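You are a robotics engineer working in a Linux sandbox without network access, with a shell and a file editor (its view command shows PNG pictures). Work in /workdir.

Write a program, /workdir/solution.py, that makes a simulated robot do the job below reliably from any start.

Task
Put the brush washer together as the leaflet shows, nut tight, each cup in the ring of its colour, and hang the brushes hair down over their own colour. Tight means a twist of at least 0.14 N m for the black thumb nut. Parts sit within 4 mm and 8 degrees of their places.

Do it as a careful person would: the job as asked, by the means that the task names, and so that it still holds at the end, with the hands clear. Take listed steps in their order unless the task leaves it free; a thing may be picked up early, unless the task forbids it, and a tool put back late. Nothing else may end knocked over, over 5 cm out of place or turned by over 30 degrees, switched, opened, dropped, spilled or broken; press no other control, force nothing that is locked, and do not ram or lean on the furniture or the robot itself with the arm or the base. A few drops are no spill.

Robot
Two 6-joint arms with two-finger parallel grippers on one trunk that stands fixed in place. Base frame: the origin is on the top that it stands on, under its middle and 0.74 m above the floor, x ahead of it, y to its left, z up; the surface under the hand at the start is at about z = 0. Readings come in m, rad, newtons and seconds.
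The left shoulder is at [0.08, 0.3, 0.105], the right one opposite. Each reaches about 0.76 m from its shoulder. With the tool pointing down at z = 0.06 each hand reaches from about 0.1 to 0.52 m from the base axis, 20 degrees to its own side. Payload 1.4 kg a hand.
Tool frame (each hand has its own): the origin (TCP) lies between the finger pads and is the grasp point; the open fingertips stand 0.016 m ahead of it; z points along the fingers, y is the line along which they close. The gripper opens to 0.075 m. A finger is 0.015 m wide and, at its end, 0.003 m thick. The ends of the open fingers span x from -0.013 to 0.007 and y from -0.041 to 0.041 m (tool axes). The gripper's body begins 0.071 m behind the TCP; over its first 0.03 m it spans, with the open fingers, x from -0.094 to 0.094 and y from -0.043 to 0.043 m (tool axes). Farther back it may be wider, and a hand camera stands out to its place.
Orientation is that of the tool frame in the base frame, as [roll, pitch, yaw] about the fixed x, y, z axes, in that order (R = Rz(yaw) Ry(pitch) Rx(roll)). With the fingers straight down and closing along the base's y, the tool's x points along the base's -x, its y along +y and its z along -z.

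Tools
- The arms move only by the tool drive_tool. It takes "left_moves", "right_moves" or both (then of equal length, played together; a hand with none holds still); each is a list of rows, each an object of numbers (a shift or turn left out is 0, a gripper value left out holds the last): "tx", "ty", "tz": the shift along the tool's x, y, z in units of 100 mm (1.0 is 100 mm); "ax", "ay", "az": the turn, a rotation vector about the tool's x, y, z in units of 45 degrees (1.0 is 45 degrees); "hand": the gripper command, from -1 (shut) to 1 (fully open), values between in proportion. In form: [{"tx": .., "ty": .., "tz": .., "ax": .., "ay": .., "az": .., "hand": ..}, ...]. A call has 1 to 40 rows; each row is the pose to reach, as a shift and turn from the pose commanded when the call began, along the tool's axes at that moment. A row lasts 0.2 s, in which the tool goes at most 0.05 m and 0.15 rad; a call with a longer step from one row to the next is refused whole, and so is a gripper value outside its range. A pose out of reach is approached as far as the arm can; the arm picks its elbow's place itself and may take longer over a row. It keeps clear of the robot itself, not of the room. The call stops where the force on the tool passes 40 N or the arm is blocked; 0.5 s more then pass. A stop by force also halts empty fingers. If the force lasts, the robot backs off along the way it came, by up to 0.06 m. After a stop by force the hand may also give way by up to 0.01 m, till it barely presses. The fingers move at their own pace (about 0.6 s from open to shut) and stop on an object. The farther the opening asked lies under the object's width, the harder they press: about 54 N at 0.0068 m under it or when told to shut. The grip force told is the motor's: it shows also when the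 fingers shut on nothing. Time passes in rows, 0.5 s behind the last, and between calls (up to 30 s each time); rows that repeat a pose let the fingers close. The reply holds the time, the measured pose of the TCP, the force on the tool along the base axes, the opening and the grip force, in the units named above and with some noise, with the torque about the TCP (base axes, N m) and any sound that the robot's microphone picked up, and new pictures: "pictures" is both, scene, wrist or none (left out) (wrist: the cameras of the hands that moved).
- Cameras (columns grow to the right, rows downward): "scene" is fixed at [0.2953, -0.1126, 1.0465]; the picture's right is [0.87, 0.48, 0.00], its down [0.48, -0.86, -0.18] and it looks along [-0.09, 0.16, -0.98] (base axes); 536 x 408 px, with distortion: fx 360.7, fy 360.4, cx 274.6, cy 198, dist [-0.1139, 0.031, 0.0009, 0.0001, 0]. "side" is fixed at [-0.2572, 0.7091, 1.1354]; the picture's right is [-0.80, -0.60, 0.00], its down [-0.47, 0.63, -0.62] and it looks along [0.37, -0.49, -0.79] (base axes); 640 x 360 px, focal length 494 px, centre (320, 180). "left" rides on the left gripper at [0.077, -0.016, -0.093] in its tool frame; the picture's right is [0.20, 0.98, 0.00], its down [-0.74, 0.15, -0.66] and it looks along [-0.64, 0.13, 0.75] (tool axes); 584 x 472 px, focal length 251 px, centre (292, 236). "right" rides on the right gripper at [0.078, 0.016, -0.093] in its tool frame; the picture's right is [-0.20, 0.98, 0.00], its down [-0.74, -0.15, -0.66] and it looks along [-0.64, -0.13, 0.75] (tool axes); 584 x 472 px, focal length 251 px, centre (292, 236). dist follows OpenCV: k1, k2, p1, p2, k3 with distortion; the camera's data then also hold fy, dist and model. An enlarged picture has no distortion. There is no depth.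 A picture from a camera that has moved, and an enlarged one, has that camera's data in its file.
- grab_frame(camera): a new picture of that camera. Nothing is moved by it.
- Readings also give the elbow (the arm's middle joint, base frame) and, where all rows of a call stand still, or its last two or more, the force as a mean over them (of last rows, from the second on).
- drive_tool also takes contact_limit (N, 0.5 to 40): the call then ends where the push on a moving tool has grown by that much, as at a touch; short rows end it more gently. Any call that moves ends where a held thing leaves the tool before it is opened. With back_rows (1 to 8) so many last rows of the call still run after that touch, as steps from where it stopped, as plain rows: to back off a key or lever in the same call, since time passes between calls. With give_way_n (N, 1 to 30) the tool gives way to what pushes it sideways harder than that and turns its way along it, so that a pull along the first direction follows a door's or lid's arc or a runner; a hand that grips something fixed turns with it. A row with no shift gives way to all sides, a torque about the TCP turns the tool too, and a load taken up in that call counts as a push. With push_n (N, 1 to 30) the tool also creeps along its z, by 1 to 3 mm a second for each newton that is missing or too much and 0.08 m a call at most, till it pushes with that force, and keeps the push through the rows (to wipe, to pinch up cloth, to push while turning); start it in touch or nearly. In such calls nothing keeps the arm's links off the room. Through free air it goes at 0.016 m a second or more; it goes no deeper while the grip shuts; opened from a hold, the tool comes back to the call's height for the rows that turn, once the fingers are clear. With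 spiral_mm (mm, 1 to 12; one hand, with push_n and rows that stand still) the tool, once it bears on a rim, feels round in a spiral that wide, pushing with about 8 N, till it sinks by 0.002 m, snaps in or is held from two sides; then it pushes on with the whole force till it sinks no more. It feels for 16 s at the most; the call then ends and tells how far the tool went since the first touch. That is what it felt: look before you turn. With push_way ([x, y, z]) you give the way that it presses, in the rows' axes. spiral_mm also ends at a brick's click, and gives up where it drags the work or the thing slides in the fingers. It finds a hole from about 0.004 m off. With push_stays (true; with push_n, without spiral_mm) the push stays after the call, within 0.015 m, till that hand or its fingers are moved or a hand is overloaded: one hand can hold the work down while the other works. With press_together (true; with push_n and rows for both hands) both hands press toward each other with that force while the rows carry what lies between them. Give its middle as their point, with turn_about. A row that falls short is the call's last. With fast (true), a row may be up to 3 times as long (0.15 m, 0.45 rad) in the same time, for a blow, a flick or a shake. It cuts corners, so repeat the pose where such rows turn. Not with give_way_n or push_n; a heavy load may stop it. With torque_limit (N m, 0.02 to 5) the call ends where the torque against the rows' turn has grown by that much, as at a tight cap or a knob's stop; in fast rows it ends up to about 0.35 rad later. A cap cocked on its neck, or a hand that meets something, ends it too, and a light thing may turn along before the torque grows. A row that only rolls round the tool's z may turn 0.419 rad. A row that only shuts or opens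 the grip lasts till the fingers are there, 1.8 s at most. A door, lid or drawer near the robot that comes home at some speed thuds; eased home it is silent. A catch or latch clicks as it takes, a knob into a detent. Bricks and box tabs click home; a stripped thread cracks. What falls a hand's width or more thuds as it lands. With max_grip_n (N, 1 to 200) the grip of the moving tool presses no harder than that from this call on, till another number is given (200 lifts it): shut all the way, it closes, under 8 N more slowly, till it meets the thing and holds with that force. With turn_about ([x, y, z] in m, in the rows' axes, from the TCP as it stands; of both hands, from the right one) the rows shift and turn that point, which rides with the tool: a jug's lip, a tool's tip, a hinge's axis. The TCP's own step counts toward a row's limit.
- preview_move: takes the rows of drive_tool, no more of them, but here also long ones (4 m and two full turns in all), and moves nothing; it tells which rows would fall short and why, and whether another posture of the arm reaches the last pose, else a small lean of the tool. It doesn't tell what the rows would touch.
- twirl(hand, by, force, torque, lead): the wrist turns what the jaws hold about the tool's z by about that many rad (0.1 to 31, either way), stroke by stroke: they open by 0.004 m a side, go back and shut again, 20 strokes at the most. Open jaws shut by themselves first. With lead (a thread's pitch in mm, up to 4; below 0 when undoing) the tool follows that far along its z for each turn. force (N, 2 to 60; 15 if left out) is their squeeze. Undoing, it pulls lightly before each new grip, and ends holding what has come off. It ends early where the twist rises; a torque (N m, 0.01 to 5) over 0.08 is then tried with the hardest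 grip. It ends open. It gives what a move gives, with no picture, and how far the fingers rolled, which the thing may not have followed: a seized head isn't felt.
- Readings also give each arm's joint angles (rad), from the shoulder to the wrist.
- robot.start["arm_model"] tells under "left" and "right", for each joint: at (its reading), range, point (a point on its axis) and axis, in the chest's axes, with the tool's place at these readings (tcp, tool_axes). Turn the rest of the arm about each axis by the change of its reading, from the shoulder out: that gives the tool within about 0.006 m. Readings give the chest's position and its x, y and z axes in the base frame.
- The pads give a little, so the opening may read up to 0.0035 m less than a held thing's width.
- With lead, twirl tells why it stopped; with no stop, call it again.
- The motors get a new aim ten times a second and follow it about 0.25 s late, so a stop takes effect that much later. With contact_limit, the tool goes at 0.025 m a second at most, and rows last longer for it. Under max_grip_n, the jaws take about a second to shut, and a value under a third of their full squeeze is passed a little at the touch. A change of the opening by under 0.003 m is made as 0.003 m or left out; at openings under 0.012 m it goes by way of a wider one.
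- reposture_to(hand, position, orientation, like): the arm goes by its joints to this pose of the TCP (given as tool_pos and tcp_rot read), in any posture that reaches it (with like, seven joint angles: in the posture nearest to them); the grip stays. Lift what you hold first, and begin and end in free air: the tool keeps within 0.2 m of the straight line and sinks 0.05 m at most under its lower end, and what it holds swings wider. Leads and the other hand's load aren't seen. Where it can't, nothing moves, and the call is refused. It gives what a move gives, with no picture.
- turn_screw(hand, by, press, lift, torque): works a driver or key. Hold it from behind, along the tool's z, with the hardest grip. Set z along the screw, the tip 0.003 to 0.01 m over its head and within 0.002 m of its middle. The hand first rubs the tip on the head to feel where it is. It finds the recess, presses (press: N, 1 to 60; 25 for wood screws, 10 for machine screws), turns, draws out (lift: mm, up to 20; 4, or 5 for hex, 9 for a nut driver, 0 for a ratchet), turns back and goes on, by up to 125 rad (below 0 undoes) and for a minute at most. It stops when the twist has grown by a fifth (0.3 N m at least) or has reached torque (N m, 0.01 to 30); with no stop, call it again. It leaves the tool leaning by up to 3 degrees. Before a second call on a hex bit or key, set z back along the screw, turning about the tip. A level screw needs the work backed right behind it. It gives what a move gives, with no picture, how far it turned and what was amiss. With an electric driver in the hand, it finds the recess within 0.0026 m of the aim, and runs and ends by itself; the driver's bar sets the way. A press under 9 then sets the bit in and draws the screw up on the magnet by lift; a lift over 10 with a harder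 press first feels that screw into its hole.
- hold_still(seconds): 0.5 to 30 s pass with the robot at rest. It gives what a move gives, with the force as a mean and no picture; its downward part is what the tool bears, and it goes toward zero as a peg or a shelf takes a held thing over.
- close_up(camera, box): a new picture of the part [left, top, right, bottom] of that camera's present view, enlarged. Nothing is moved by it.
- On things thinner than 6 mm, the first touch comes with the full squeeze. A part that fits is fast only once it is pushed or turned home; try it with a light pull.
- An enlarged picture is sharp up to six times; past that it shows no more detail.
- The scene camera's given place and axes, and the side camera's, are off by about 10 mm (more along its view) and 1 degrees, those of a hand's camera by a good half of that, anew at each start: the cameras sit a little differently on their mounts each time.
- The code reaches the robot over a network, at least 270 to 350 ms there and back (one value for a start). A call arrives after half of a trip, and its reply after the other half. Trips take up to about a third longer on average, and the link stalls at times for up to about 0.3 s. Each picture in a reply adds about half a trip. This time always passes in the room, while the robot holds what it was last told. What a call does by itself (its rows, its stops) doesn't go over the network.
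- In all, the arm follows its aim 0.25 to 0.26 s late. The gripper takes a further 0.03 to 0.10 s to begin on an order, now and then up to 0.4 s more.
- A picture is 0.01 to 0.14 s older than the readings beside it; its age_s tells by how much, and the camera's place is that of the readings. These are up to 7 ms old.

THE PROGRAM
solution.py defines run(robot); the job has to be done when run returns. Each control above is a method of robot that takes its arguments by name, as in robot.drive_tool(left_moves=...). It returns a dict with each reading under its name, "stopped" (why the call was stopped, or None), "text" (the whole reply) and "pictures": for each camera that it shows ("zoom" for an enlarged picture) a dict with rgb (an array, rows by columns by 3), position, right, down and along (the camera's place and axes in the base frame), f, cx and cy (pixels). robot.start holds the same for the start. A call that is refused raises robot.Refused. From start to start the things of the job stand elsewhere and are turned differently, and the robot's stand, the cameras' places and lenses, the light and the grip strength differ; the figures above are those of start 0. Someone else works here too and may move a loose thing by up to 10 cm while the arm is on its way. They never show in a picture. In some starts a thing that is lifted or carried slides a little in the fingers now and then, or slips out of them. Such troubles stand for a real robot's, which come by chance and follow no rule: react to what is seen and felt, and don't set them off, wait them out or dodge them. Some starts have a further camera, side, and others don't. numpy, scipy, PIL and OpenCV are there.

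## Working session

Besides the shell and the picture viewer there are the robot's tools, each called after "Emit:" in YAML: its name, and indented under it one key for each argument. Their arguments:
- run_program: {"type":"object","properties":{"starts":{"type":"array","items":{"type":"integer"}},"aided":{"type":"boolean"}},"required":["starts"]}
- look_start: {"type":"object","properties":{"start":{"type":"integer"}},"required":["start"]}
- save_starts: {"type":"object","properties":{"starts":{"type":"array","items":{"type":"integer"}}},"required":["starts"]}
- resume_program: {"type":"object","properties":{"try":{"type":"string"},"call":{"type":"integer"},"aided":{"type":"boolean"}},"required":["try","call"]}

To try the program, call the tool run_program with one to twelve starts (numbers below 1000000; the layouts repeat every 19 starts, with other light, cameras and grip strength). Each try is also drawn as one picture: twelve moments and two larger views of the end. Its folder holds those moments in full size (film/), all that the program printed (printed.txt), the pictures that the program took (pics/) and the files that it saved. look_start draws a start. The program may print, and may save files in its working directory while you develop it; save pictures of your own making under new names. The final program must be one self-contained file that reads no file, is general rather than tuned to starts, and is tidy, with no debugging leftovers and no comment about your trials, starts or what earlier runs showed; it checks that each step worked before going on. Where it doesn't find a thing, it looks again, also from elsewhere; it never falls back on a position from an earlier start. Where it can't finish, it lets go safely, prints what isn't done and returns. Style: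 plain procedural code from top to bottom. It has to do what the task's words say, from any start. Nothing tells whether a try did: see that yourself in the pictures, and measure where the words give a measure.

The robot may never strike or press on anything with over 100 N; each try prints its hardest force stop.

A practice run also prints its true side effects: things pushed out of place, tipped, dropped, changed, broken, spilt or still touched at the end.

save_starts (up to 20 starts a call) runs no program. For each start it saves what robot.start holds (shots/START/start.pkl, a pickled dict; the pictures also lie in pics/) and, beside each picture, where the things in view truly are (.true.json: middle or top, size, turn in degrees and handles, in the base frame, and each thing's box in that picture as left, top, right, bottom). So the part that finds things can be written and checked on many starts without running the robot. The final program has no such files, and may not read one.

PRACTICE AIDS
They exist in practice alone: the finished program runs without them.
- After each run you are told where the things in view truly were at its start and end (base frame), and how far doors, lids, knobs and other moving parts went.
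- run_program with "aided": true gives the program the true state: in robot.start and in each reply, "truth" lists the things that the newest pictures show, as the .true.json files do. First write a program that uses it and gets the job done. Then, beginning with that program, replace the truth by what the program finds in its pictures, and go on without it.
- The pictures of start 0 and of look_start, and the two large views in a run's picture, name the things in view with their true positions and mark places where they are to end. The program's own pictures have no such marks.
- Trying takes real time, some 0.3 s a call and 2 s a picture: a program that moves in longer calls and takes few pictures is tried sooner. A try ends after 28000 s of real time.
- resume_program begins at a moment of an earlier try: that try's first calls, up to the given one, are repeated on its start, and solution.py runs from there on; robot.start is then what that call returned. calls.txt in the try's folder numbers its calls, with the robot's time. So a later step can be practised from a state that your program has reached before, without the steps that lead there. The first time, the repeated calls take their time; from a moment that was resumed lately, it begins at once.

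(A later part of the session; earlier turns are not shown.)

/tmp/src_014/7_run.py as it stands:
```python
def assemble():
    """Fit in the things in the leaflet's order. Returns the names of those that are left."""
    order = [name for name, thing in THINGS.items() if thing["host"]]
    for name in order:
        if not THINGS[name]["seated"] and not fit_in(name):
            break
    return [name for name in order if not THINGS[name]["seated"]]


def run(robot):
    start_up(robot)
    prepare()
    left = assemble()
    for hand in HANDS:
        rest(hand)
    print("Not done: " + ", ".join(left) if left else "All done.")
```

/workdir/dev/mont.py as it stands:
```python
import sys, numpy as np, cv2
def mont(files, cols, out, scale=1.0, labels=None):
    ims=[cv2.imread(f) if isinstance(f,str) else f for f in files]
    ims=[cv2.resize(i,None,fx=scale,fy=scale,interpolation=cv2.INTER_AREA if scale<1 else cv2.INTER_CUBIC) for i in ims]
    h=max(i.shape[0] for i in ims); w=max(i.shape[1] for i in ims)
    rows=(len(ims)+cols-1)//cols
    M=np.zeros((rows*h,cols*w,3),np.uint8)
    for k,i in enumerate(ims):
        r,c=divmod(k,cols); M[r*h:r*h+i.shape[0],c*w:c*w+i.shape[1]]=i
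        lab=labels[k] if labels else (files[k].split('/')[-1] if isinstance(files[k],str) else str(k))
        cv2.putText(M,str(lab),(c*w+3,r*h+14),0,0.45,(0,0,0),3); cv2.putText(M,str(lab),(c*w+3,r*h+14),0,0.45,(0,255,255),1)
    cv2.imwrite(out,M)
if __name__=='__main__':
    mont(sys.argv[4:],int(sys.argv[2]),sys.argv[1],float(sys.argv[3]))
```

```bash
cd /workdir; cat src/6_job.py src/7_run.py
```

```text
# ---------------------------------------------------------------- looking round

def rest(hand):
    """Take the arm out of the way; the other goes first if it bars the way."""
    if np.abs(ARMS[hand]["q"] - RESTS[hand]).max() > 0.1:
        other = other_hand(hand)
        way = rough_balls(hand, np.linspace(ARMS[hand]["q"], RESTS[hand], 30))
        if ARMS[hand]["watches"] and room_between(way, rough_balls(other, ARMS[other]["q"])).min() < 0:
            ARMS[hand]["watches"] = False
            rest(other)
        travel(hand, RESTS[hand])


def work_with(hand):
    """Make room for this hand."""
    rest(other_hand(hand))


def survey():
    """Find all things with the scene camera, whose height is taken from the size of the base."""
    for hand in HANDS:
        rest(hand)
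    view = scene_view()
    base = search_table(view, "base", unknown_height=True)
    if base is not None:
        view["pose"] = CELL["scene"] = along_sight(view, view["pose"], base[:3, 3], 0.0)
    THINGS["leaflet"]["pose"] = find_leaflet(view)
    for kind in ("base", "cup", "grid", "hanger", "brush", "post", "nut"):
        for name, thing in THINGS.items():
            if thing["kind"] == kind:
                thing["pose"] = search_table(view, name)
        if kind == "brush":
            note_rack()
    note_area()
    dev_survey(view)  #DEV


def tie_frames(hand):
    """Make the scene camera agree with the left arm on where the base is, and the right arm with both."""
    rest(hand)
    base = THINGS["base"]["pose"]
    seen = search_table(scene_view(base[:3, 3]), "base")
    if seen is None or length((base - seen)[:2, 3]) > 0.05 or abs(gap(seen, base)[5]) > 8 * DEG:
        return
    dev_note("align", gap(seen, base) / ([MM] * 3 + [DEG] * 3))  #DEV
    if hand == "left":
        change = level(base) @ np.linalg.inv(level(seen))
        CELL["scene"] = change @ CELL["scene"]
        CELL["rack"] = [(change @ at, *shape) for at, *shape in CELL["rack"]]
        for name, thing in THINGS.items():
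            if name != "base" and thing["pose"] is not None:
                thing["pose"] = change @ thing["pose"]
    else:
        arm, change = ARMS[hand], level(seen) @ np.linalg.inv(level(base))
        arm["origin"] = carry(change, arm["origin"])
        arm["offsets"][0] += heading(change[:3, 0])
        note_pose("base", change @ base)


def find(name):
    """Look for a thing that is not where it was: from above, then with the hands' cameras."""
    thing = THINGS[name]
    for hand in HANDS:
        rest(hand)
    last = thing["pose"] if thing["pose"] is not None else thing["last"]
    pose = None if last is None else search_table(scene_view(last[:3, 3]), name)
    if pose is None:
        thing["fell"] = name != "base" and last is not None
        pose = search_table(scene_view(), name)
    spots = grid_of([0.2, 0.42], [-0.2, 0.05, 0.3, 0.48], [0.0])
    for spot in sorted(spots, key=lambda spot: 0 if last is None else length(spot - last[:3, 3])):
        if pose is None:
            hand = "right" if spot[1] < 0 else "left"
            work_with(hand)
            travel(hand, viewpoints(hand, spot, 1, (0.25, 0.35))[0])
            pose = search_table(hand_view(hand), name)
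    if pose is None:
        raise Trouble(f"the {name} is nowhere to be seen")
    note_pose(name, pose)
    thing["lost"] = False


def look_at(hand, name, view=None):
    """Take the thing's pose from the hand's camera. Returns how far it is from where it was thought to be."""
    thing = THINGS[name]
    before = thing["pose"]
    margin = grid_of([-0.02, 0.02], [-0.02, 0.02], [0.0])[:, None]
    pose = search_near(view or framed_view(hand, np.vstack(body_of(thing["kind"], before) + margin), 2), name)
    if pose is None:
        thing["lost"] = True
        raise Trouble(f"the {name} is not where it was")
    note_pose(name, pose)
    dev_seen(name, before, pose)  #DEV
    return length(gap(before, pose) * [1, 1, 1, 0, 0, 0]) + 0.06 * length(gap(before, pose)[3:])


def grip_pivot(hand):
    """Frame at the grip, in the tool's: z along the held thing, y across the fingers."""
    arm = ARMS[hand]
    axis, origin = arm["grip"][:3, 2], arm["grip"][:3, 3]
    across = np.cross([0, 1, 0], axis) / length(np.cross([0, 1, 0], axis))
    pads = np.array([0, 0, 0.008])
    return frame(np.array([across, np.cross(axis, across), axis]).T, origin + axis * (axis @ (pads - origin)))


def look_in_hand(hand, views):
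    """Take from the pictures how the held thing sits in the fingers."""
    arm, tool = ARMS[hand], tool_pose(hand)
    thing = THINGS[arm["holds"]]
    sights, solids = [(view, thing) for view in views], known_solids([arm["holds"]])
    spread = [2, 0.4 if len(views) == 1 else 1, 2, 0.7, 3, GRIPS[thing["kind"]]["twist"]]
    pivot, held = tool @ grip_pivot(hand), tool @ arm["grip"]
    pose, share = fit(sights, held, spread, pivot, solids, reach=4)
    if share < 0.75:
        steps = np.arange(-0.012, 0.0121, 0.0015)
        shifts = grid_of(steps, [0.0], steps) @ pivot[:3, :3].T
        trials = [(pivot @ frame(spin(1, turn * DEG)) @ np.linalg.inv(pivot) @ held, shifts) for turn in range(-24, 25, 3)]
        for start in [start for view in views for start in scan(view, thing, trials, 0.0015, keep=2)]:
            other = fit(sights, start, spread, pivot, solids)
            if other[1] > share + 0.1:
                pose, share = other
    dev_held(hand, views, pose, share, gap(pivot, pose @ np.linalg.inv(held) @ pivot))  #DEV
    if share > 0.4:
        arm["grip"] = np.linalg.inv(tool) @ pose


# ---------------------------------------------------------------- taking and setting down

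def check_hold(hand):
    """Raise if the thing has left the fingers."""
    arm = ARMS[hand]
    name = arm["holds"]
    if name and arm["squeeze"] < 3:
        take_readings(CELL["robot"].hold_still(seconds=1.0))
    if name and arm["width"] < 0.55 * GRIPS[THINGS[name]["kind"]]["width"] * MM:
        THINGS[name].update(last=tool_pose(hand) @ arm["grip"], lost=True, fell=True)
        arm["holds"] = None
        dev_note("SLIP", name, THINGS[name]["last"][:3, 3] / MM)  #DEV
        raise Trouble(f"the {name} has slipped out of the fingers")


def pick(hand, name, grip):
    arm, thing = ARMS[hand], THINGS[name]
    sizes = GRIPS[thing["kind"]]
    work_with(hand)
    tool = thing["pose"] @ np.linalg.inv(grip)
    thing["failed"].append((hand, tool))
    travel(hand, joints_for(hand, raised(tool, HOVER)), sizes["open"] * MM)
    if look_at(hand, name) > 0.02:
        thing["failed"].pop()
        raise Trouble(f"the {name} has been moved")
    tool = thing["pose"] @ np.linalg.inv(grip)
    slide(hand, raised(tool, 0.7 * HOVER))
    settle(hand, tool, (2, 2, 2.5))
    if tool_pose(hand)[2, 3] > tool[2, 3] + 0.005:
        slide(hand, raised(tool, HOVER))
        raise Trouble(f"the fingers met something on their way down to the {name}")
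    width = set_fingers(hand, 0, sizes["force"])
    dev_note("gripped", name, hand, width / MM, gap(tool, tool_pose(hand)) / ([MM] * 3 + [DEG] * 3), "tilt/lean", np.arcsin(tool[2, :2]) / DEG)  #DEV
    if not -4.5 < width / MM - sizes["width"] < 2:
        set_fingers(hand, sizes["open"] * MM)
        slide(hand, raised(tool, HOVER))
        raise Trouble(f"the fingers have not got the {name}")
    arm.update(holds=name, grip=np.linalg.inv(tool_pose(hand)) @ thing["pose"])
    arm["grip"] = shifted(arm["grip"], [0, -grip_pivot(hand)[1, 3], 0])
    thing.update(pose=None, fell=False, seated=False, failed=[], jams=0)
    free = shifted(tool, 0.012 * UP)
    follow(hand, [*straight_line(hand, tool_pose(hand), free), *straight_line(hand, free, raised(tool, HOVER), 0.012)])
    check_hold(hand)
    look_in_hand(hand, [framed_view(hand, body_of(thing["kind"], tool_pose(hand) @ arm["grip"]))])


def let_go(hand):
    """Open the fingers a little and draw them clear of the thing."""
    arm, tool = ARMS[hand], tool_pose(hand)
    name = arm["holds"]
    thing = THINGS[name]
    thing["pose"], arm["holds"] = tool @ arm["grip"], None
    set_fingers(hand, min(WIDEST, (GRIPS[thing["kind"]]["width"] + 11) * MM))
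    standing_rod = thing["kind"] in ("post", "brush") and not is_lying(thing["pose"])
    ways = [-0.04 * tool[:3, 2], -0.03 * tool[:3, 2] + 0.02 * UP] if standing_rod else \
        [HOVER * UP, 0.045 * UP, 0.03 * UP, 0.015 * UP]
    rooms = [joint_room(joints_for(hand, shifted(tool, way))) for way in ways]
    slide(hand, shifted(tool, ways[np.argmax(np.minimum(rooms, 0))]), 0.01)


def lay_down(hand, name):
    """Set the held thing on the table, to take it anew."""
    work_with(hand)
    tool, pose = relay_spot(hand, name, seat_of(name))
    travel(hand, joints_for(hand, shifted(tool, HOVER * UP)))
    slide(hand, shifted(tool, 0.012 * UP))
    stays_over = lower_to(hand, shifted(tool, -0.002 * UP))
    dev_note("laid", name, gap(tool, tool_pose(hand)) / ([MM] * 3 + [DEG] * 3))  #DEV
    if stays_over > 0.012:
        slide(hand, shifted(tool, HOVER * UP))
        CELL["rack"].append(tube(0, 30, 0, 30, frame(p=pose[:3, 3] * [1, 1, 0])))
        raise Trouble("something lies on the spot")
    let_go(hand)
    THINGS[name].update(pose=pose, fell=True)
    look_at(hand, name)


def seat_of(name):
    thing = THINGS[name]
    return THINGS[thing["host"]]["pose"] @ thing["seat"]


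def place_watcher(hand, name, home):
    """Bring the other hand's camera to where it sees the held thing and its seat from a second side."""
    arm, watcher, kind = ARMS[hand], other_hand(hand), THINGS[name]["kind"]
    entry = carry(seat_of(name), GRIPS[kind]["depth"] * MM * UP)
    spots = np.vstack([carry(tool_pose(hand) @ arm["grip"], np.array(BULK[kind])[:, :3] * MM), [entry] * 4])
    own = unit(entry - (tool_pose(hand) @ arm["mount"])[:3, 3])
    balls = robot_balls(hand, arm["q"], hand_balls(hand, arm["width"]))
    solids = known_solids([name, THINGS[name]["host"]])
    postures = view_postures(watcher, (entry + THINGS["base"]["pose"][:3, 3]) / 2, (0.26, 0.55), (0, 70))
    lowered = rough_balls(hand, joints_for(hand, home))
    best = (0, None)
    for q in postures[room_between(rough_balls(watcher, postures), lowered) > 0.05]:
        eye = (tool_pose(watcher, q) @ ARMS[watcher]["mount"])[:3, 3]
        way = unit(entry - eye)
        score = (1 - hidden(spots, eye, solids, balls).mean()) * abs(np.cross(unit(way * [1, 1, 0]), unit(own * [1, 1, 0]))[2])
        score *= 1 - 0.08 * length(q - ARMS[watcher]["q"])
        best = max(best, (score, q), key=lambda item: item[0])
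    dev_note("watcher", len(postures), best[0], best[1])  #DEV
    if best[0] < 0.15:
        rest(watcher)
    else:
        travel(watcher, best[1], WIDEST)
        ARMS[watcher]["watches"] = True


def watcher_view(hand, points):
    """A picture of the watching hand's camera, whose place is taken from the washer in it; None if that fails."""
    watcher, base = other_hand(hand), THINGS["base"]
    if not ARMS[watcher]["watches"]:
        return None
    view = framed_view(watcher, np.vstack([points, carry(base["pose"], circle(80, 12, "any", 8)[:, :3] * MM)]))
    seen = search_near(view, "base", loose=True)
    if seen is None:
        return None
    dev_note("watched", DEV["best"][2], gap(base["pose"], seen) / ([MM] * 3 + [DEG] * 3))  #DEV
    return dict(view, pose=base["pose"] @ np.linalg.inv(seen) @ view["pose"])


def sight_seat(hand, name):
    """Look at the washer and the held thing together, from two sides if possible."""
    thing = THINGS[name]
    host = THINGS[thing["host"]]
    middle = (seat_of(name)[:3, 3] + THINGS["base"]["pose"][:3, 3] + 2 * tool_pose(hand)[:3, 3]) / 4
    views = [hand_view(hand, middle, 1.15)]
    thing["pose"] = tool_pose(hand) @ ARMS[hand]["grip"]
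    try:
        look_at(hand, "base", views[0])
        views += filter(None, [watcher_view(hand, body_of(thing["kind"], thing["pose"]))])
        look_in_hand(hand, views)
        thing["pose"] = tool_pose(hand) @ ARMS[hand]["grip"]
        if host["kind"] != "base":
            fits = [fit([(view, host) for view in views], host["pose"] @ frame(spin(2, turn * DEG)),
                        [1.5, 1.5, 1, 0.5, 0.5, 3], solids=known_solids([thing["host"]]), reach=4)
                    for turn in ((0, -5, 5, -10) if host["kind"] == "hanger" else [0])]
            pose, share = max(fits, key=lambda item: item[1])
            dev_checked(views, thing["host"], pose, share, np.r_[(pose - host["pose"])[:3, 3], gap(host["pose"], pose)[5]])  #DEV
            if share > 0.5:
                host["pose"] = pose
    finally:
        thing["pose"] = None


def bring_over_seat(hand, name):
    """Hold the thing just over its seat. Returns the tool's pose with the thing home."""
    arm, depth = ARMS[hand], GRIPS[THINGS[name]["kind"]]["depth"] * MM
    tool = best_seat_pose(hand, name, seat_of(name), arm["grip"])[1]
    turn = np.linalg.inv(seat_of(name)) @ tool @ arm["grip"]
    work_with(hand)
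    travel(hand, joints_for(hand, within_reach(hand, shifted(tool, (depth + 0.02) * UP))))
    place_watcher(hand, name, tool)
    for _ in range(4):
        check_hold(hand)
        sight_seat(hand, name)
        tool = level(seat_of(name), seat_of(name)[2, 3]) @ turn @ np.linalg.inv(arm["grip"])
        above = shifted(tool, (depth + 0.005) * UP)
        off = gap(tool_pose(hand) @ arm["grip"], above @ arm["grip"])
        dev_note("over", name, off / ([MM] * 3 + [DEG] * 3))  #DEV
        if length(off[:2]) > 0.02:
            raise Trouble("the washer has been moved")
        if length(off[:2]) < 0.002 and abs(off[2]) < 0.005 and length(off[3:]) < 2 * DEG:
            return tool
        settle(hand, within_reach(hand, above), (1.2, 1.2, 2.5))
    raise Trouble(f"the {name} does not come to rest over its seat")


def insert(hand, name):
    """Lower the held thing into its seat, trying round about where it does not go in, and let go of it."""
    kind = THINGS[name]["kind"]
    depth = GRIPS[kind]["depth"] * MM
    aim = tool = bring_over_seat(hand, name)
    seat = (tool @ ARMS[hand]["grip"])[:3, 3]
    tries = [(spin(2, 2.4 * k)[:, 0] * 0.7 * (k + 1.5) ** 0.5 * MM, (k % 3 - 1) * 2.5 * DEG * (GRIPS[kind]["turns"] < 10))
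             for k in range(14)]
    for stage, height in enumerate((*np.arange(depth - 0.008, 0.004, -0.016), -0.003)):
        while lower_to(hand, shifted(aim, height * UP)) > 0.0058:
            lifted = (tool_pose(hand)[2, 3] - tool[2, 3] + 0.004) * UP
            dev_note("blocked", name, height / MM, (tool_pose(hand) - tool)[:3, 3] / MM, np.array(DEV["reply"][hand + "_ft_force"]))  #DEV
            if not tries:
                slide(hand, within_reach(hand, shifted(tool, (depth + 0.015) * UP)))
                raise Trouble(f"the {name} does not go into its seat")
            above, (aside, turn) = shifted(aim, lifted), tries.pop(0)
            aim = shifted(turned_about(tool, seat, turn), aside)
            follow(hand, [*straight_line(hand, tool_pose(hand), above, 0.003), joints_for(hand, shifted(aim, lifted))])
        if kind == "brush" and stage == 1:
            aside = true_hanger(name)
            aim, tool = shifted(aim, aside), shifted(tool, aside)
            slide(hand, shifted(aim, height * UP), 0.003)
    dev_note("lowered", name, (tool_pose(hand) - tool)[:3, 3] / MM, np.array(DEV["reply"][hand + "_ft_force"]))  #DEV
    let_go(hand)
    check_seated(hand, name)


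def true_hanger(brush):
    """The hanger has play on its post. Returns the shift of a brush in its hole that turns it square over the cups."""
    hanger, before = THINGS["hanger"], seat_of(brush)
    twist = gap(hanger["pose"], THINGS["base"]["pose"])[5]
    dev_note("twist", twist / DEG)  #DEV
    hanger["pose"] = hanger["pose"] @ frame(spin(2, twist))
    return (seat_of(brush) - before)[:3, 3] * [1, 1, 0]


def lower_to(hand, goal):
    """Go down to the goal. Returns by how much the tool stays over it."""
    slide(hand, goal, 0.004)
    check_hold(hand)
    return tool_pose(hand)[2, 3] - goal[2, 3]


def check_seated(hand, name):
    thing = THINGS[name]
    seat = thing["pose"] = seat_of(name)
    points = body_of(thing["kind"], seat)
    views = [hand_view(hand, core_of(thing["kind"], seat), 1.15)]
    base = search_near(views[0], "base")
    if base is not None:
        note_pose("base", base)
    views += filter(None, [watcher_view(hand, points)])
    turns, seat = GRIPS[thing["kind"]]["turns"], seat_of(name)
    pose, share = fit([(view, thing) for view in views], seat, [2, 2, 2, 2, 2, 3 * (turns < 10)],
                      solids=known_solids([name]), reach=4)
    off = np.r_[pose[:3, 3] - seat[:3, 3], np.arccos(min(1, pose[2, 2]))]
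    dev_checked(views, name, pose, share, off)  #DEV
    thing.update(pose=seat, seated=True)


def fit_in(name):
    """Take a thing to its seat, or to a spot from which it can be taken there."""
    thing, hand = THINGS[name], holder_of(name)
    if hand is None:
        if thing["lost"] or thing["pose"] is None:
            find(name)
        _, hand, grip = best_grasp(name, thing["pose"], seat_of(name))
        if hand is None:
            _, hand, grip = best_grasp(name, thing["pose"], None)
        if hand is None:
            thing["lost"] = True
            raise Trouble(f"no hand can take the {name}")
        pick(hand, name, grip)
    dev_mark("holding " + name)  #DEV
    if thing["jams"] < 3 and best_seat_pose(hand, name, seat_of(name), ARMS[hand]["grip"])[0] > 0:
        thing["jams"] += 1
        insert(hand, name)
    else:
        lay_down(hand, name)


def holder_of(name):
    return next((hand for hand in HANDS if ARMS[hand]["holds"] == name), None)


def turn_nut(hand, stroke):
    """Grip the nut, turn it through the stroke and go back. Returns the turn, and whether the twist ended it."""
    arm, sizes = ARMS[hand], GRIPS["nut"]
    path = joints_for(hand, stroke)
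    gripped = abs(set_fingers(hand, 0, sizes["force"]) / MM - sizes["width"]) < 4
    stop = gripped and follow(hand, path[1:], torque_limit=NUT_TWIST)
    reached = length(path - arm["q"]).argmin()
    dev_note("stroke", reached, len(path), stop, np.array(DEV["reply"][hand + "_moment"]) * 10, np.array(DEV["reply"][hand + "_ft_force"]), (tool_pose(hand) - stroke[reached])[:3, 3] / MM)  #DEV
    set_fingers(hand, sizes["open"] * MM)
    if not gripped:
        raise Trouble("the fingers have not got the nut")
    if stop:
        renew_aim(hand)
    follow(hand, [*path[reached:0:-2], path[0]], fast=True)
    return abs(gap(stroke[0], stroke[reached])[5]), bool(stop) and "torque" in stop


def tighten(name):
    """Run the nut down its thread until it twice resists the full twist from the start of a stroke."""
    nut = THINGS[name]
    hand, stroke = best_stroke(THINGS["hanger"]["pose"] @ NUT_HOME)
    work_with(hand)
    planned = seat_of(name)
    ARMS[hand]["grip"] = np.linalg.inv(stroke[0]) @ planned
    travel(hand, joints_for(hand, within_reach(hand, shifted(stroke[0], 0.04 * UP))), GRIPS["nut"]["open"] * MM)
    if look_at(hand, "base") > 0.02:
        raise Trouble("the washer has been moved")
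    stroke = shifted(stroke, (seat_of(name) - planned)[:3, 3])
    settle(hand, stroke[0], (1.5, 1.5, 2.5))
    firm = turned = 0
    while firm < 2 and turned < 60:
        turn, twisted = turn_nut(hand, stroke)
        firm, turned = (firm + 1) * (twisted and turn < 0.4), turned + max(turn, 0.5)
    dev_note("turned", turned)  #DEV
    slide(hand, within_reach(hand, shifted(stroke[0], 0.04 * UP)))
    if firm < 2:
        raise Trouble("the nut does not get tight")
    nut["seat"] = NUT_HOME
    check_seated(hand, name)
    CELL["tight"] = True


# ---------------------------------------------------------------- the job

def start_up(robot):
    cv2.setNumThreads(1)
    pictures = robot.start["pictures"]
    CELL.update(robot=robot, rng=np.random.default_rng(0), rack=[], area=np.zeros((1, 3)), tight=False,
                scene=camera_pose(pictures["scene"]), lenses={
        camera: dict(size=np.array(picture["rgb"].shape[1::-1]), f=picture["f"], centre=np.array([picture["cx"], picture["cy"]]))
        for camera, picture in pictures.items()})
    for hand in HANDS:
        ARMS[hand] = dict(offsets=np.zeros(6), origin=SHOULDERS[hand], mount=MOUNTS[hand], holds=None, grip=None,
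                          watches=False)
    take_readings(robot.start)
    for hand in HANDS:
        forget_aim(hand)

    def add(name, kind, colour=None, host=None, seat=None):
        THINGS[name] = dict(kind=kind, colour=colour, host=host, seat=seat, pose=None, last=None,
                            lost=False, fell=False, seated=False, failed=[], jams=0)

    add("leaflet", "leaflet")
    add("base", "base")
    for k, colour in enumerate(COLOURS):
        add(f"{colour} cup", "cup", colour, "base", around(k, 52) @ frame(p=[0, 0, 0.012]))
    for k, colour in enumerate(COLOURS):
        add(f"grid for the {colour} cup", "grid", None, "base", around(k, 52) @ frame(p=[0, 0, 0.016]))
    add("post", "post", None, "base", frame(p=[0, 0, 0.012]))
    add("hanger", "hanger", None, "post", frame(p=[0, 0, 0.094]))
    add("nut", "nut", None, "hanger", shifted(NUT_HOME, 0.006 * UP))
    for k, colour in enumerate(COLOURS):
        for which, side in zip(("first", "second"), (-1, 1) if k < 2 else (1, -1)):
            add(f"{which} {colour} brush", "brush", colour, "hanger", around(k, 52) @ frame(p=[0, side * 0.015, -0.0615]))


def prepare():
    survey()
    for hand in HANDS:
        work_with(hand)
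        for _ in range(4):
            try:
                if THINGS["base"]["pose"] is None or THINGS["base"]["lost"]:
                    find("base")
                calibrate_camera(hand)
                calibrate_arm(hand)
                break
            except Trouble as trouble:
                print(f"{hand} arm: {trouble}")
                dev_trouble("base", trouble)  #DEV
                THINGS["base"]["lost"] = True
        tie_frames(hand)


def steps_left():
    """What is still to do, in the leaflet's order: (what in words, function, thing)."""
    steps = []
    for name, thing in THINGS.items():
        if thing["host"] and not thing["seated"]:
            steps.append((f"fit in the {name}", fit_in, name))
        if name == "nut" and not CELL["tight"]:
            steps.append(("tighten the nut", tighten, name))
    return steps


def assemble():
    """Work at the first step that is left until none is, or until one has been tried too often."""
    tried = []
    while steps_left() and tried.count(steps_left()[0]) < 10:
        words, step, name = steps_left()[0]
        tried.append((words, step, name))
        dev_mark(words)  #DEV
        try:
            for hand in HANDS:
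                if ARMS[hand]["watches"]:
                    rest(hand)
            if THINGS["base"]["lost"]:
                find("base")
            step(name)
        except Trouble as trouble:
            print(f"Trying to {words}: {trouble}.")
            dev_trouble(name, trouble)  #DEV


def run(robot):
    start_up(robot)
    prepare()
    assemble()
    for hand in HANDS:
        rest(hand)
    print("Not done: " + ", ".join(words for words, *_ in steps_left()) if steps_left() else "All done.")
```

```bash
cd /workdir; cat dev/harness.py dev/mk.sh dev/lib.py dev/ed.py dev/v7.py dev/v5.py; cat /tmp/e.py | head -20
```

```text
# ================================================================ dev harness
import pickle, time, json, os, traceback
np.set_printoptions(precision=1, suppress=True, linewidth=220)
DEV = dict(n=0, truth=[], clock=0, pics=0)
_log = open('log.txt', 'a', buffering=1)
def log(*a): print(f"[{DEV['n']} {DEV['clock']:.0f}s cpu{time.process_time():.0f}]", *[f'{x:.2f}' if isinstance(x, (float, np.floating)) else x for x in a], file=_log)
class Proxy:
    def __init__(s, r): s.r = r; s.start = r.start; s.Refused = r.Refused
    def __getattr__(s, k):
        def f(**kw):
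            try: r = getattr(s.r, k)(**kw)
            except s.Refused as e:
                DEV['n'] += 1; log('REFUSED', k, e); raise
            DEV['n'] += 1; DEV['clock'] = r.get('clock', DEV['clock']); DEV['reply'] = r
            assert DEV['n'] < 4000
            if r.get('truth'): DEV['truth'] = r['truth']; print(json.dumps([DEV['n'], r['truth']]), file=open('truth.txt', 'a'))
            print(DEV['n'], k, {a: (len(b) if a.endswith('moves') else b) for a, b in kw.items()}, '\n', r.get('text'), file=open('replies.txt', 'a'))
            return r
        return f
def dev_true(name, pose, raw=0):
    th = THINGS[name]; mid = dict(base=18, cup=22.5, grid=27, post=63, hanger=10, nut=8, brush=85)[th['kind']]
    c = carry(pose, mid * MM * UP); key = th['kind']
    T = [t for t in DEV['truth'] if key in t['name'].split()[-1] and (not th['colour'] or th['colour'] in t['name'])]
    if not T: return ''
    if key == 'hanger': c = carry(pose, 14 * MM * UP); P = [np.array(t['handles'][0]) for t in T]
    else: P = [np.array(t['centre']) for t in T]
    k = np.argmin([length(p - c) for p in P]); return (c - P[k], T[k]['tilt']) if raw else f"err{(c - P[k]) / MM} tilt{T[k]['tilt']}"
def dev_draw(view, items, tag):
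    im = view['image'].clip(0, 255).astype(np.uint8)[:, :, ::-1].copy()
    for thing, pose in items:
        P = outline(view, thing, pose); u, n, off, st = nearest_edges(view, P, 2.5); hid = hidden(P[:, :3], view['pose'][:3, 3], [], view['balls'])
        for p, o, s, h in zip(u, off, st, hid):
            if np.abs(p).max() < 5000: cv2.circle(im, tuple(np.round((p - .5) * 8).astype(int).tolist()), 8, (255, 0, 255) if h else (0, 255, 0) if s > .035 and abs(o) < 1.3 else (0, 0, 255), -1, cv2.LINE_AA, 3)
    cv2.putText(im, f"{DEV['n']} {tag}", (4, 16), 0, .55, (0, 255, 255), 1)
    cv2.imwrite(f"v{DEV['n']:04d}_{tag.replace(' ', '_')}.jpg", im)
def dev_keep(view, tag, **more):
    pickle.dump(dict(view=dict(view, image=view['image'].round().clip(0, 255).astype(np.uint8), slopes={}), ARMS=ARMS, THINGS=THINGS, rack=CELL['rack'], **more), open(f"s{DEV['n']:04d}_{tag.replace(' ', '_')}.pkl", 'wb'))
def dev_reply(hand, reply):
    if reply['stopped'] or np.abs(ARMS[hand]['aim'] - ARMS[hand]['q']).max() > 0.06 or 'sound' in reply['text']:
        log('  stop', hand, reply['stopped'], 'F', np.array(reply[hand + '_ft_force']), 'lag', (ARMS[hand]['aim'] - ARMS[hand]['q']) * 1e3, [l for l in reply['text'].split('\n') if 'sound' in l])
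def dev_candidate(view, name, pose, share):
    DEV['view'] = view; print(DEV['n'], name, round(share, 2), pose[:3, 3] / MM, file=open('cands.txt', 'a'))
    if DEV.get('best', (0, 0, 0))[:2] != (DEV['n'], name) or share > DEV['best'][2]: DEV['best'] = (DEV['n'], name, share)
def dev_note(*a, **k):
    log(*a)
    if a[0] == 'fingers': dev_draw(k['views'][0][0], [(k['views'][0][1], k['pose'])], 'fingers')
    if a[0] == 'solve': dev_draw(DEV['view'], [], 'solve')
def dev_survey(view):
    dev_draw(view, [(t, t['pose']) for t in THINGS.values() if t['pose'] is not None], 'survey'); dev_keep(view, 'survey')
    log('survey missing', [n for n, t in THINGS.items() if t['pose'] is None])
def dev_seen(name, before, pose):
    log('seen', name, DEV['best'][2], 'moved', (pose - before)[:3, 3] / MM, gap(before, pose)[3:] / DEG, dev_true(name, pose))
    dev_draw(DEV['view'], [(THINGS[name], pose)], 'seen ' + name); dev_keep(DEV['view'], 'seen', name=name, before=before, pose=pose, truth=DEV['truth'])
def dev_rel(name, pose):
    a, b = dev_true(name, pose, 1), dev_true('base', THINGS['base']['pose'], 1)
    return '' if a == '' or b == '' else f'rel{(a[0] - b[0]) / MM} tilt{a[1]}'
def dev_held(hand, views, pose, share, g):
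    name = ARMS[hand]['holds']
    log('held', name, len(views), share, g / ([MM] * 3 + [DEG] * 3), dev_rel(name, pose), 'mytilt', np.arccos(min(1, pose[2, 2])) / DEG)
    b = THINGS['base']
    for k, view in enumerate(views): dev_draw(view, [(THINGS[name], pose)] + [(b, b['pose'])] * (len(views) > 1), f'held{k} ' + name); dev_keep(view, f'held{k}', name=name, hand=hand, pose=pose, truth=DEV['truth'])
def dev_checked(views, name, pose, share, off):
    log('checked', name, len(views), share, off / ([MM] * 3 + [DEG]), dev_rel(name, pose))
    for k, view in enumerate(views): dev_draw(view, [(THINGS[name], pose)], f'check{k} ' + name); dev_keep(view, f'check{k}', name=name, pose=pose, truth=DEV['truth'])
def dev_trouble(name, trouble):
    log('TROUBLE', name, trouble)
    if 'view' in DEV: dev_draw(DEV['view'], [(t, t['pose']) for t in THINGS.values() if t['pose'] is not None and t['kind'] != 'leaflet'], 'trouble'); dev_keep(DEV['view'], 'trouble', name=name)
    DEV['troubles'] = DEV.get('troubles', 0) + 1
    if DEV['troubles'] > MAXTROUBLE: raise SystemError('too many troubles')
def dev_mark(tag):
    log('MARK', tag)
    pickle.dump((DEV['n'], ARMS, THINGS, {k: v for k, v in CELL.items() if k != 'robot'}), open(f"ck{DEV['n']:04d}.pkl", 'wb'))
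    if STOP and STOP in tag: raise SystemError('stop at ' + tag)
def dev_post(*a): print("   post colour", np.round(a, 2).tolist(), file=open("cands.txt", "a"))
def dev_nut(hand):
    dev_mark('nut over stud'); raise SystemError('nut')
_run = run
def run(robot):
    robot = Proxy(robot)
    try:
        if not RESUME: return _run(robot)
        import glob
        here = np.r_[[angles(frame(Rotation.from_euler('xyz', robot.start[h + '_tcp_rot']).as_matrix(), robot.start[h + '_tool_pos'] - SHOULDERS[h])) for h in HANDS]]
        def far(f):
            a = pickle.load(open(f, 'rb'))[1]; return np.abs(here - [a[h]['q'] for h in HANDS]).sum()
        f = min(sorted(glob.glob('/workdir/runs/' + RESUME + '/ck*.pkl'))[::-1], key=far); log('resume', f, far(f) * 1e3)
        DEV['n'], a, t, c = pickle.load(open(f, 'rb')); robot.start.setdefault('pictures', {}); robot.start['pictures'].setdefault('scene', dict(rgb=np.zeros((2, 2, 3)), f=1, cx=1, cy=1, right=[1, 0, 0], down=[0, 1, 0], along=[0, 0, 1], position=[0, 0, 0])); start_up(robot); fresh = {n: dict(host=x['host'], seat=x['seat']) for n, x in THINGS.items()}; [t[n].update(x) for n, x in fresh.items()]; [a[h].setdefault(k, v) for h in HANDS for k, v in ARMS[h].items()]; [t[n].setdefault(k, v) for n in t for k, v in THINGS[n].items()]; ARMS.update(a); THINGS.update(t); CELL.update(c, robot=robot); cv2.setNumThreads(1)
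        if 'resumed' in globals(): return resumed(robot)
        print('left', assemble())
        for hand in HANDS: rest(hand)
    except SystemError as e: print('END', e); log('END', e)
    except Exception: log(traceback.format_exc()); print(traceback.format_exc()[-600:])
    finally: log('finished')
#!/bin/bash
# mk.sh WATCH [STOP [RESUME [extra files...]]]
w=$1; stop=$2; res=$3; shift; shift; shift
(echo "WATCH=$w; STOP='$stop'; RESUME='$res'; MAXTROUBLE=${MAXTROUBLE:-8}"; cat /workdir/dev/dog.py; echo; cat /workdir/src/*.py /workdir/dev/harness.py "$@") > /workdir/solution.py
python3 -m py_compile /workdir/solution.py
import json,time,sys,pickle,glob
for f in sorted(glob.glob('/workdir/src/[1-5]*.py')): exec(compile(open(f).read(),f,'exec'))
from mont import mont
np.set_printoptions(precision=2,suppress=True,linewidth=200); cv2.setNumThreads(1)
CAND=[]
def dev_candidate(view,name,pose,share): CAND.append((name,pose,share))
def unpack(v): return dict(v,image=v['image'].astype(np.float32),slopes={})
def lying(c,az,half,roll=0): 
    R=spin(2,az)@spin(1,np.pi/2)@spin(2,roll); return frame(R,np.array(c)-half*R[:,2])
def truths(s):
    T=json.load(open(f'/workdir/shots/{s}/pics/000_scene.true.json'))['things']; out={}
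    for cam in ('side','left','right'):
        for t in json.load(open(f'/workdir/shots/{s}/pics/000_{cam}.true.json'))['things']:
            if not any(t['centre']==u['centre'] for u in T): T.append(t)
    for t in T:
        kind=[k for k in ('base','cup','grid','post','hanger','nut','brush') if k in t['name']][0]; c=np.array(t['centre']); y=t['yaw']*DEG
        col=[k for k in COLOURS if k in t['name']]; name=(col[0]+' ' if col else '')+kind
        if kind in('grid','brush'): name+=' %d'%(1+sum(n.startswith(name) for n in out))
        if kind=='post': P=lying(c,y+np.pi,.063,np.pi/2)
        elif kind=='brush': P=lying(c,y-np.pi/2,.085)
        elif kind=='hanger': P=frame(spin(2,y+np.pi/2),np.array(t['handles'][0])*[1,1,0])
        else: P=frame(spin(2,y+np.pi/2),c*[1,1,0])
        out[name]=dict(kind=kind,pose=P,colour=col[0] if col else None)
    return out
def blank():
    THINGS.clear(); CELL.update(rack=[],rng=np.random.default_rng(0))
    for h in HANDS: ARMS[h]=dict(offsets=np.zeros(6),origin=SHOULDERS[h],mount=MOUNTS[h],q=RESTS[h],holds=None,width=.075)
    for n in ['leaflet','base']+[c+' cup' for c in COLOURS]+['grid 1','grid 2','grid 3','hanger']+[f'{c} brush {i}' for c in COLOURS for i in (1,2)]+['post','nut']:
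        w=n.split(); THINGS[n]=dict(kind=[k for k in w if k in SOLIDS][0],colour=w[0] if w[0] in COLOURS else None,pose=None,seated=False)
def draw(view,items,im=None,size=1):
    im=view['image'].clip(0,255).astype(np.uint8)[:,:,::-1].copy() if im is None else im
    for thing,pose in items:
        P=outline(view,thing,pose); u,n,off,st=nearest_edges(view,P,2.5); hid=hidden(P[:,:3],view['pose'][:3,3],[],view['balls'])
        for p,o,s,h in zip(u,off,st,hid):
            if np.abs(p).max()<5000: cv2.circle(im,tuple(np.round((p-.5)*8).astype(int).tolist()),8*size,(255,0,255) if h else (0,255,0) if s>.035 and abs(o)<1.3 else (0,0,255),-1,cv2.LINE_AA,3)
    return im
POST=[]
def dev_post(*a): POST.append(np.round(a,2))
def load_ck(f):
    n,a,t,c=pickle.load(open(f,'rb')); ARMS.update(a); THINGS.clear(); THINGS.update(t); CELL.update(c)
    for x in THINGS.values(): x.setdefault('fell',False)
def load_view(f):
    d=pickle.load(open(f,'rb')); THINGS.clear(); THINGS.update(d['THINGS']); ARMS.update(d['ARMS']); CELL['rack']=d['rack']; d['view']=unpack(d['view'])
    for x in THINGS.values(): x.setdefault('fell',False)
    return d
import glob
def sub(a,b,n=1):
    F=[f for f in sorted(glob.glob('/workdir/src/*.py')) if a in open(f).read()]
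    assert len(F)==1,(F,a); s=open(F[0]).read(); assert n==0 or s.count(a)==n,(s.count(a),a); open(F[0],'w').write(s.replace(a,b))
def between(a,b,new):
    """replace from the start of a up to (not including) b"""
    F=[f for f in sorted(glob.glob('/workdir/src/*.py')) if a in open(f).read()]
    assert len(F)==1,(F,a); s=open(F[0]).read(); i=s.index(a); j=s.index(b,i+1) if b else len(s); open(F[0],'w').write(s[:i]+new+s[j:])
def func(name,new):
    F=[f for f in sorted(glob.glob('/workdir/src/*.py')) if f'\ndef {name}(' in open(f).read()]
    assert len(F)==1,(F,name); s=open(F[0]).read(); i=s.index(f'\ndef {name}(')+1; j=s.find('\n\n\n',i); j=len(s) if j<0 else j+3
    open(F[0],'w').write(s[:i]+(new.strip('\n')+'\n\n\n' if new.strip() else '')+s[j:])
from lib import *
import lib
def true_of(truth,th,pose):
    mid = dict(base=18, cup=22.5, grid=27, post=63, hanger=10, nut=8, brush=85)[th['kind']]
    c = carry(pose, mid * MM * UP); key = th['kind']
    T = [t for t in truth if key in t['name'].split()[-1] and (not th['colour'] or th['colour'] in t['name'])]
    if not T: return None
    P=[np.array(t['centre']) for t in T]; k=np.argmin([length(p-c) for p in P]); return c-P[k],T[k]
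kinds=sys.argv[1].split(',')
for f in sorted(glob.glob('/workdir/runs/021_start*/s*_hover.pkl')):
    d=pickle.load(open(f,'rb')); name=d['name']
    THINGS.clear(); THINGS.update(d['THINGS']); ARMS.update(d['ARMS']); CELL['rack']=d['rack']
    th=THINGS[name]
    if th['kind'] not in kinds: continue
    v=unpack(d['view']); CAND.clear(); POST.clear(); t=time.time()
    p=search_near(v,name)
    e=None if p is None else true_of(d['truth'],th,p)
    print(f[18:-10],name,round(d['tilt']/DEG) if abs(d['tilt'])<2 else d['tilt'],[round(c[2],2) for c in CAND],None if e is None else (e[0]@p[:3,:3]/MM).round(1),'' if e is None else (e[0]/MM).round(1),[list(x) for x in POST][:1],'%.1fs'%(time.time()-t))
# survey on stored scene views: post (or all) against truth
import sys; sys.path.insert(0,'/workdir/dev')
from lib import *
import lib; lib.dev_note=lambda *a,**k: print("   ",*[round(x,2) if isinstance(x,float) else x for x in a])
for f in sys.argv[1:]:
    s=int(f.split('start')[1].split('/')[0])%19; d=pickle.load(open(f,'rb')); blank()
    v=unpack(d['view'] if 'view' in d else d['scene']); T=truths(s)
    base=search_table(v,'base',unknown_height=True); sight=base[:3,3]-v['pose'][:3,3]; v['pose']=shifted(v['pose'],-sight*base[2,3]/sight[2])
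    THINGS['leaflet']['pose']=find_leaflet(v)
    for kind in ("base","cup","grid","hanger","brush","post","nut"):
        for n,t in THINGS.items():
            t.setdefault('seated',False)
        for n,t in THINGS.items():
            if t['kind']==kind: CAND.clear(); t['pose']=search_table(v,n); t['c']=[float(round(c[2],2)) for c in CAND]
        if kind=='brush': note_rack()
    e=THINGS['base']['pose'][:3,3]-T['base']['pose'][:3,3]; out=[]
    for n,t in THINGS.items():
        if n=='leaflet': continue
        if t['pose'] is None: out.append(n+' MISSING'+str(t['c'])); continue
        err=min(length(t['pose'][:3,3]-e-u['pose'][:3,3]) for u in T.values() if u['kind']==t['kind'] and u['colour']==t['colour'])/MM
        if err>8 or n=='post': out.append(f"{n} {err:.0f} {t['c']}")
    print(f,out,flush=True)
import sys; sys.path.insert(0,'/workdir/dev')
from ed import *
# ---- outlines
func('rim','''
def rim(eye, radius, bottom, top, shade, count, hollow=False):
    """The two half circles that bound a round wall as seen from the eye."""
    low, high = circle(radius, bottom, shade, count), circle(radius, top, shade, count)
    if hollow:
        low[:, 6:9] = high[:, 6:9] = -low[:, 6:9]
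    near = facing(high, eye)
    return np.vstack([low[near == (eye[2] > bottom)], high[near != (eye[2] > top)]])
''')
func('cup_outline','''
def cup_outline(eye, thing):
    colour = thing["colour"]
    mouth = [rim(eye, 25, 45, 45, colour, 40, hollow=True)] * bool(eye[2] > 55)
    points = np.vstack([rim(eye, 27, 0, 44.6, colour, 40), flanks(eye, [(4, 27), (43, 27)], colour, 8), *mouth])
    return points[points[:, 2] > 14] if thing["seated"] else points
''')
sub('''def body_of(kind, pose):''','''def lowest_point(kind, pose):
```

View /workdir/start0/pics/000_scene.png

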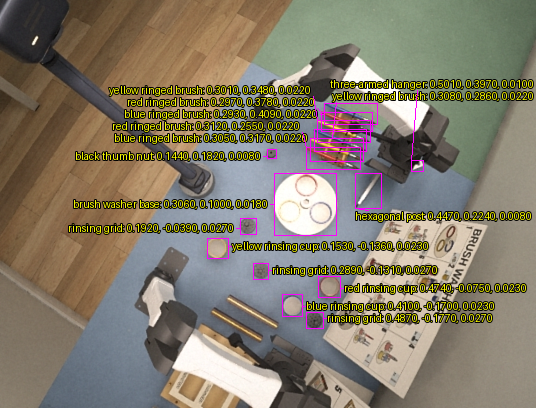

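```bash
cd /workdir/dev; export OMP_NUM_THREADS=1; sed -i "s/d=pickle.load(open(f,'rb')); name=d\['name'\]/d=load_view(f); name=d['name']/; s/    THINGS.clear(); THINGS.update(d\['THINGS'\]).*//; s/v=unpack(d\['view'\])/v=d['view']/" v7.py; sed -i "s/pose=None,seated=False)/pose=None,seated=False,fell=False,failed=[],jams=0)/" lib.py; ls ../runs/021_start*/s*_hover.pkl | wc -l; timeout 500 python3 v7.py cup,grid,nut,hanger,post,brush | cut -c1-170 | tail -80
```

```text
50
start13/s0031 post 20 [np.float64(0.9)] [-1.6 -1.1  1.2] [ 1.5 -1.4  1.1] [[np.float64(0.02), np.float64(0.04)]] 0.0s
start13/s0033 post 45 [np.float64(0.39), np.float64(0.85), np.float64(0.41), np.float64(0.85)] [-2.7 -1.6  0.1] [ 2.6 -0.3  1.6] [[np.float64(0.02), np.float64(0.03)]] 0.
start13/s0035 post -30 [np.float64(0.86)] [-0.9 -1.3  2.7] [ 0.6 -2.7  1.3] [[np.float64(0.02), np.float64(0.09)]] 0.0s
start13/s0037 post 15 [np.float64(0.92)] [-0.8 -1.2  2.2] [ 0.6 -2.2  1.2] [[np.float64(0.02), np.float64(0.05)]] 0.0s
start13/s0039 post 30 [np.float64(0.41), np.float64(0.82), np.float64(0.82), np.float64(0.89)] [-2.7 -1.5  0.3] [ 2.7 -0.5  1.5] [[np.float64(0.02), np.float64(0.03)]] 0.
start13/s0041 first red brush 45 [np.float64(0.93)] [-3.6  1.2  1.4] [-0.7 -3.9 -1.2] [] 0.0s
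start13/s0043 nut 0 [np.float64(0.92)] [ 1.4 -5.1  2.7] [ 1.4 -5.1  2.7] [] 0.0s
start2/s0031 post -20 [np.float64(0.8)] [-1.2 -0.3  0.7] [ 1.2 -0.5  0.3] [[np.float64(0.03), np.float64(0.13)]] 0.0s
start2/s0033 post 45 [np.float64(0.83)] [-1.8 -0.5  0.6] [ 1.8 -0.4  0.5] [[np.float64(0.05), np.float64(0.02)]] 0.0s
start2/s0035 post 30 [np.float64(0.81)] [-0.5 -0.9  1.7] [ 0.8 -1.6  0.9] [[np.float64(0.05), np.float64(0.03)]] 0.0s
start2/s0037 post 0 [np.float64(0.89)] [-0.4 -0.9  1.4] [ 0.6 -1.4  0.9] [[np.float64(0.03), np.float64(0.12)]] 0.0s
start2/s0039 post 40 [np.float64(0.88)] [-0.8 -1.   1.9] [ 1.  -1.7  1. ] [[np.float64(0.05), np.float64(0.02)]] 0.0s
start2/s0041 first blue brush 40 [np.float64(0.95)] [1.  0.4 0.8] [-0.9  0.9 -0.4] [] 0.0s
start2/s0043 second yellow brush -10 [np.float64(0.94)] [-0.1  1.5  1.4] [-1.4 -0.1 -1.5] [] 0.0s
start2/s0045 first red brush -20 [np.float64(0.95)] [-0.5  1.3  0.6] [-0.6 -0.5 -1.3] [] 0.0s
start2/s0047 nut 24 [np.float64(0.95)] [ 0.9 -2.7  4.6] [ 0.8 -2.7  4.6] [] 0.0s
start4/s0032 post 35 [np.float64(0.84)] [ 0.5 -0.4  5. ] [ 0.5 -5.   0.4] [[np.float64(0.04), np.float64(0.02)]] 0.0s
start4/s0034 post 35 [np.float64(0.81)] [-0.8 -0.4  3.4] [ 1.5 -3.2  0.5] [[np.float64(0.04), np.float64(0.03)]] 0.0s
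start4/s0036 post 45 [np.float64(0.86)] [ 0.6 -0.7  5.3] [ 0.5 -5.3  0.7] [[np.float64(0.04), np.float64(0.03)]] 0.0s
start4/s0038 post 5 [np.float64(0.71), np.float64(0.72), np.float64(0.73)] [-0.1 -0.8  1.5] [ 0.4 -1.4  0.8] [[np.float64(0.05), np.float64(0.09)]] 0.2s
start4/s0040 post 35 [np.float64(0.39), np.float64(0.81), np.float64(0.84), np.float64(0.35), np.float64(0.3)] [-1.  -1.5  2.6] [ 1.5 -2.3  1.5] [[np.float64(0.04), np.fl
start4/s0042 second yellow brush 40 [np.float64(0.86)] [-2.5  1.2  2.7] [-2.2 -3.  -1.2] [] 0.0s
start4/s0044 first red brush -25 [np.float64(0.99)] [-4.1  3.7  1.6] [-0.8 -4.3 -3.7] [] 0.0s
start4/s0046 nut 32 [np.float64(0.25), np.float64(0.86)] [ 2.4 -2.1  5.4] [ 2.4 -2.1  5.4] [] 0.1s
start5/s0032 post 35 [np.float64(0.83)] [0.2 0.8 1.8] [ 0.1 -1.8 -0.8] [[np.float64(0.03), np.float64(0.02)]] 0.0s
start5/s0034 post 35 [np.float64(0.84)] [0.4 0.9 2.2] [ 0.  -2.3 -0.9] [[np.float64(0.03), np.float64(0.02)]] 0.0s
start5/s0036 post 40 [np.float64(0.84)] [-0.8  0.3  1. ] [ 1.  -0.9 -0.3] [[np.float64(0.03), np.float64(0.02)]] 0.0s
start5/s0038 post 5 [np.float64(0.86)] [0.3 0.2 1.3] [-0.  -1.3 -0.2] [[np.float64(0.03), np.float64(0.08)]] 0.0s
start5/s0040 post 0 [np.float64(0.92)] [ 0.3 -0.3  1.3] [-0.  -1.4  0.3] [[np.float64(0.02), np.float64(0.05)]] 0.0s
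start5/s0042 first blue brush 10 [np.float64(0.21), np.float64(0.94)] [ 1.5  4.2 -1.6] [ 1.7  1.4 -4.2] [] 0.1s
start5/s0044 second yellow brush 0 [np.float64(0.97)] [1.1 3.7 0.7] [-0.6  1.2 -3.7] [] 0.0s
start5/s0046 first red brush -5 [np.float64(0.96)] [0.6 3.7 1.6] [-1.6  0.7 -3.7] [] 0.0s
start5/s0048 nut 32 [np.float64(0.89)] [-0.  -1.3 -0.7] [-0.  -1.3 -0.7] [] 0.0s
start7/s0031 post 30 [np.float64(0.89)] [-2.3 -1.9  1.8] [ 2.8 -0.8  1.9] [[np.float64(0.02), np.float64(0.01)]] 0.0s
start7/s0033 post -15 [np.float64(0.89)] [-2.9 -2.2  1.7] [ 3.3 -0.5  2.2] [[np.float64(0.03), np.float64(0.13)]] 0.0s
start7/s0035 post 30 [np.float64(0.86)] [-3.4 -1.8  0.7] [3.4 0.6 1.8] [[np.float64(0.03), np.float64(0.01)]] 0.0s
start7/s0037 post -30 [np.float64(0.86)] [-4.3 -2.1 -0.1] [4.  1.8 2.1] [[np.float64(0.02), np.float64(0.13)]] 0.0s
start7/s0039 post 35 [np.float64(0.87)] [-2.  -1.5  2.3] [ 2.7 -1.4  1.5] [[np.float64(0.02), np.float64(0.01)]] 0.0s
start7/s0041 first blue brush 5 [np.float64(0.96)] [ 1.2  0.6 -1.5] [ 1.2  1.5 -0.6] [] 0.0s
start7/s0043 first red brush -20 [np.float64(0.99)] [-0.1  0.8  0.6] [-0.6 -0.2 -0.8] [] 0.0s
start7/s0045 nut 32 [np.float64(0.93)] [ 3.1 -1.8  3.1] [ 3.1 -1.8  3.1] [] 0.0s
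start8/s0031 post 40 [np.float64(0.82)] [3.  1.5 1.5] [-2.4 -2.3 -1.5] [[np.float64(0.06), np.float64(0.01)]] 0.0s
start8/s0033 post 10 [np.float64(0.91)] [3.7 0.7 1.8] [-3.1 -2.8 -0.7] [[np.float64(0.05), np.float64(0.05)]] 0.0s
start8/s0035 post 15 [np.float64(0.89)] [2.2 0.2 0.9] [-1.8 -1.5 -0.2] [[np.float64(0.05), np.float64(0.04)]] 0.0s
start8/s0037 post 15 [np.float64(0.9)] [2.6 0.1 0.3] [-2.4 -1.1 -0.1] [[np.float64(0.06), np.float64(0.02)]] 0.0s
start8/s0039 post 10 [np.float64(0.86)] [3.5 0.7 1.5] [-2.9 -2.4 -0.7] [[np.float64(0.05), np.float64(0.05)]] 0.0s
start8/s0041 first blue brush -15 [np.float64(0.98)] [-2.   2.   4.6] [-4.9 -1.2 -2. ] [] 0.0s
start8/s0043 second yellow brush -15 [np.float64(0.97)] [-2.1  2.5  5. ] [-5.3 -1.3 -2.5] [] 0.0s
start8/s0045 first red brush 10 [np.float64(0.96)] [-4.   1.6  2.3] [-3.  -3.6 -1.6] [] 0.0s
start8/s0047 nut -12 [np.float64(1.0)] [-3.4 -6.4  3.3] [-3.5 -6.3  3.3] [] 0.0s
```

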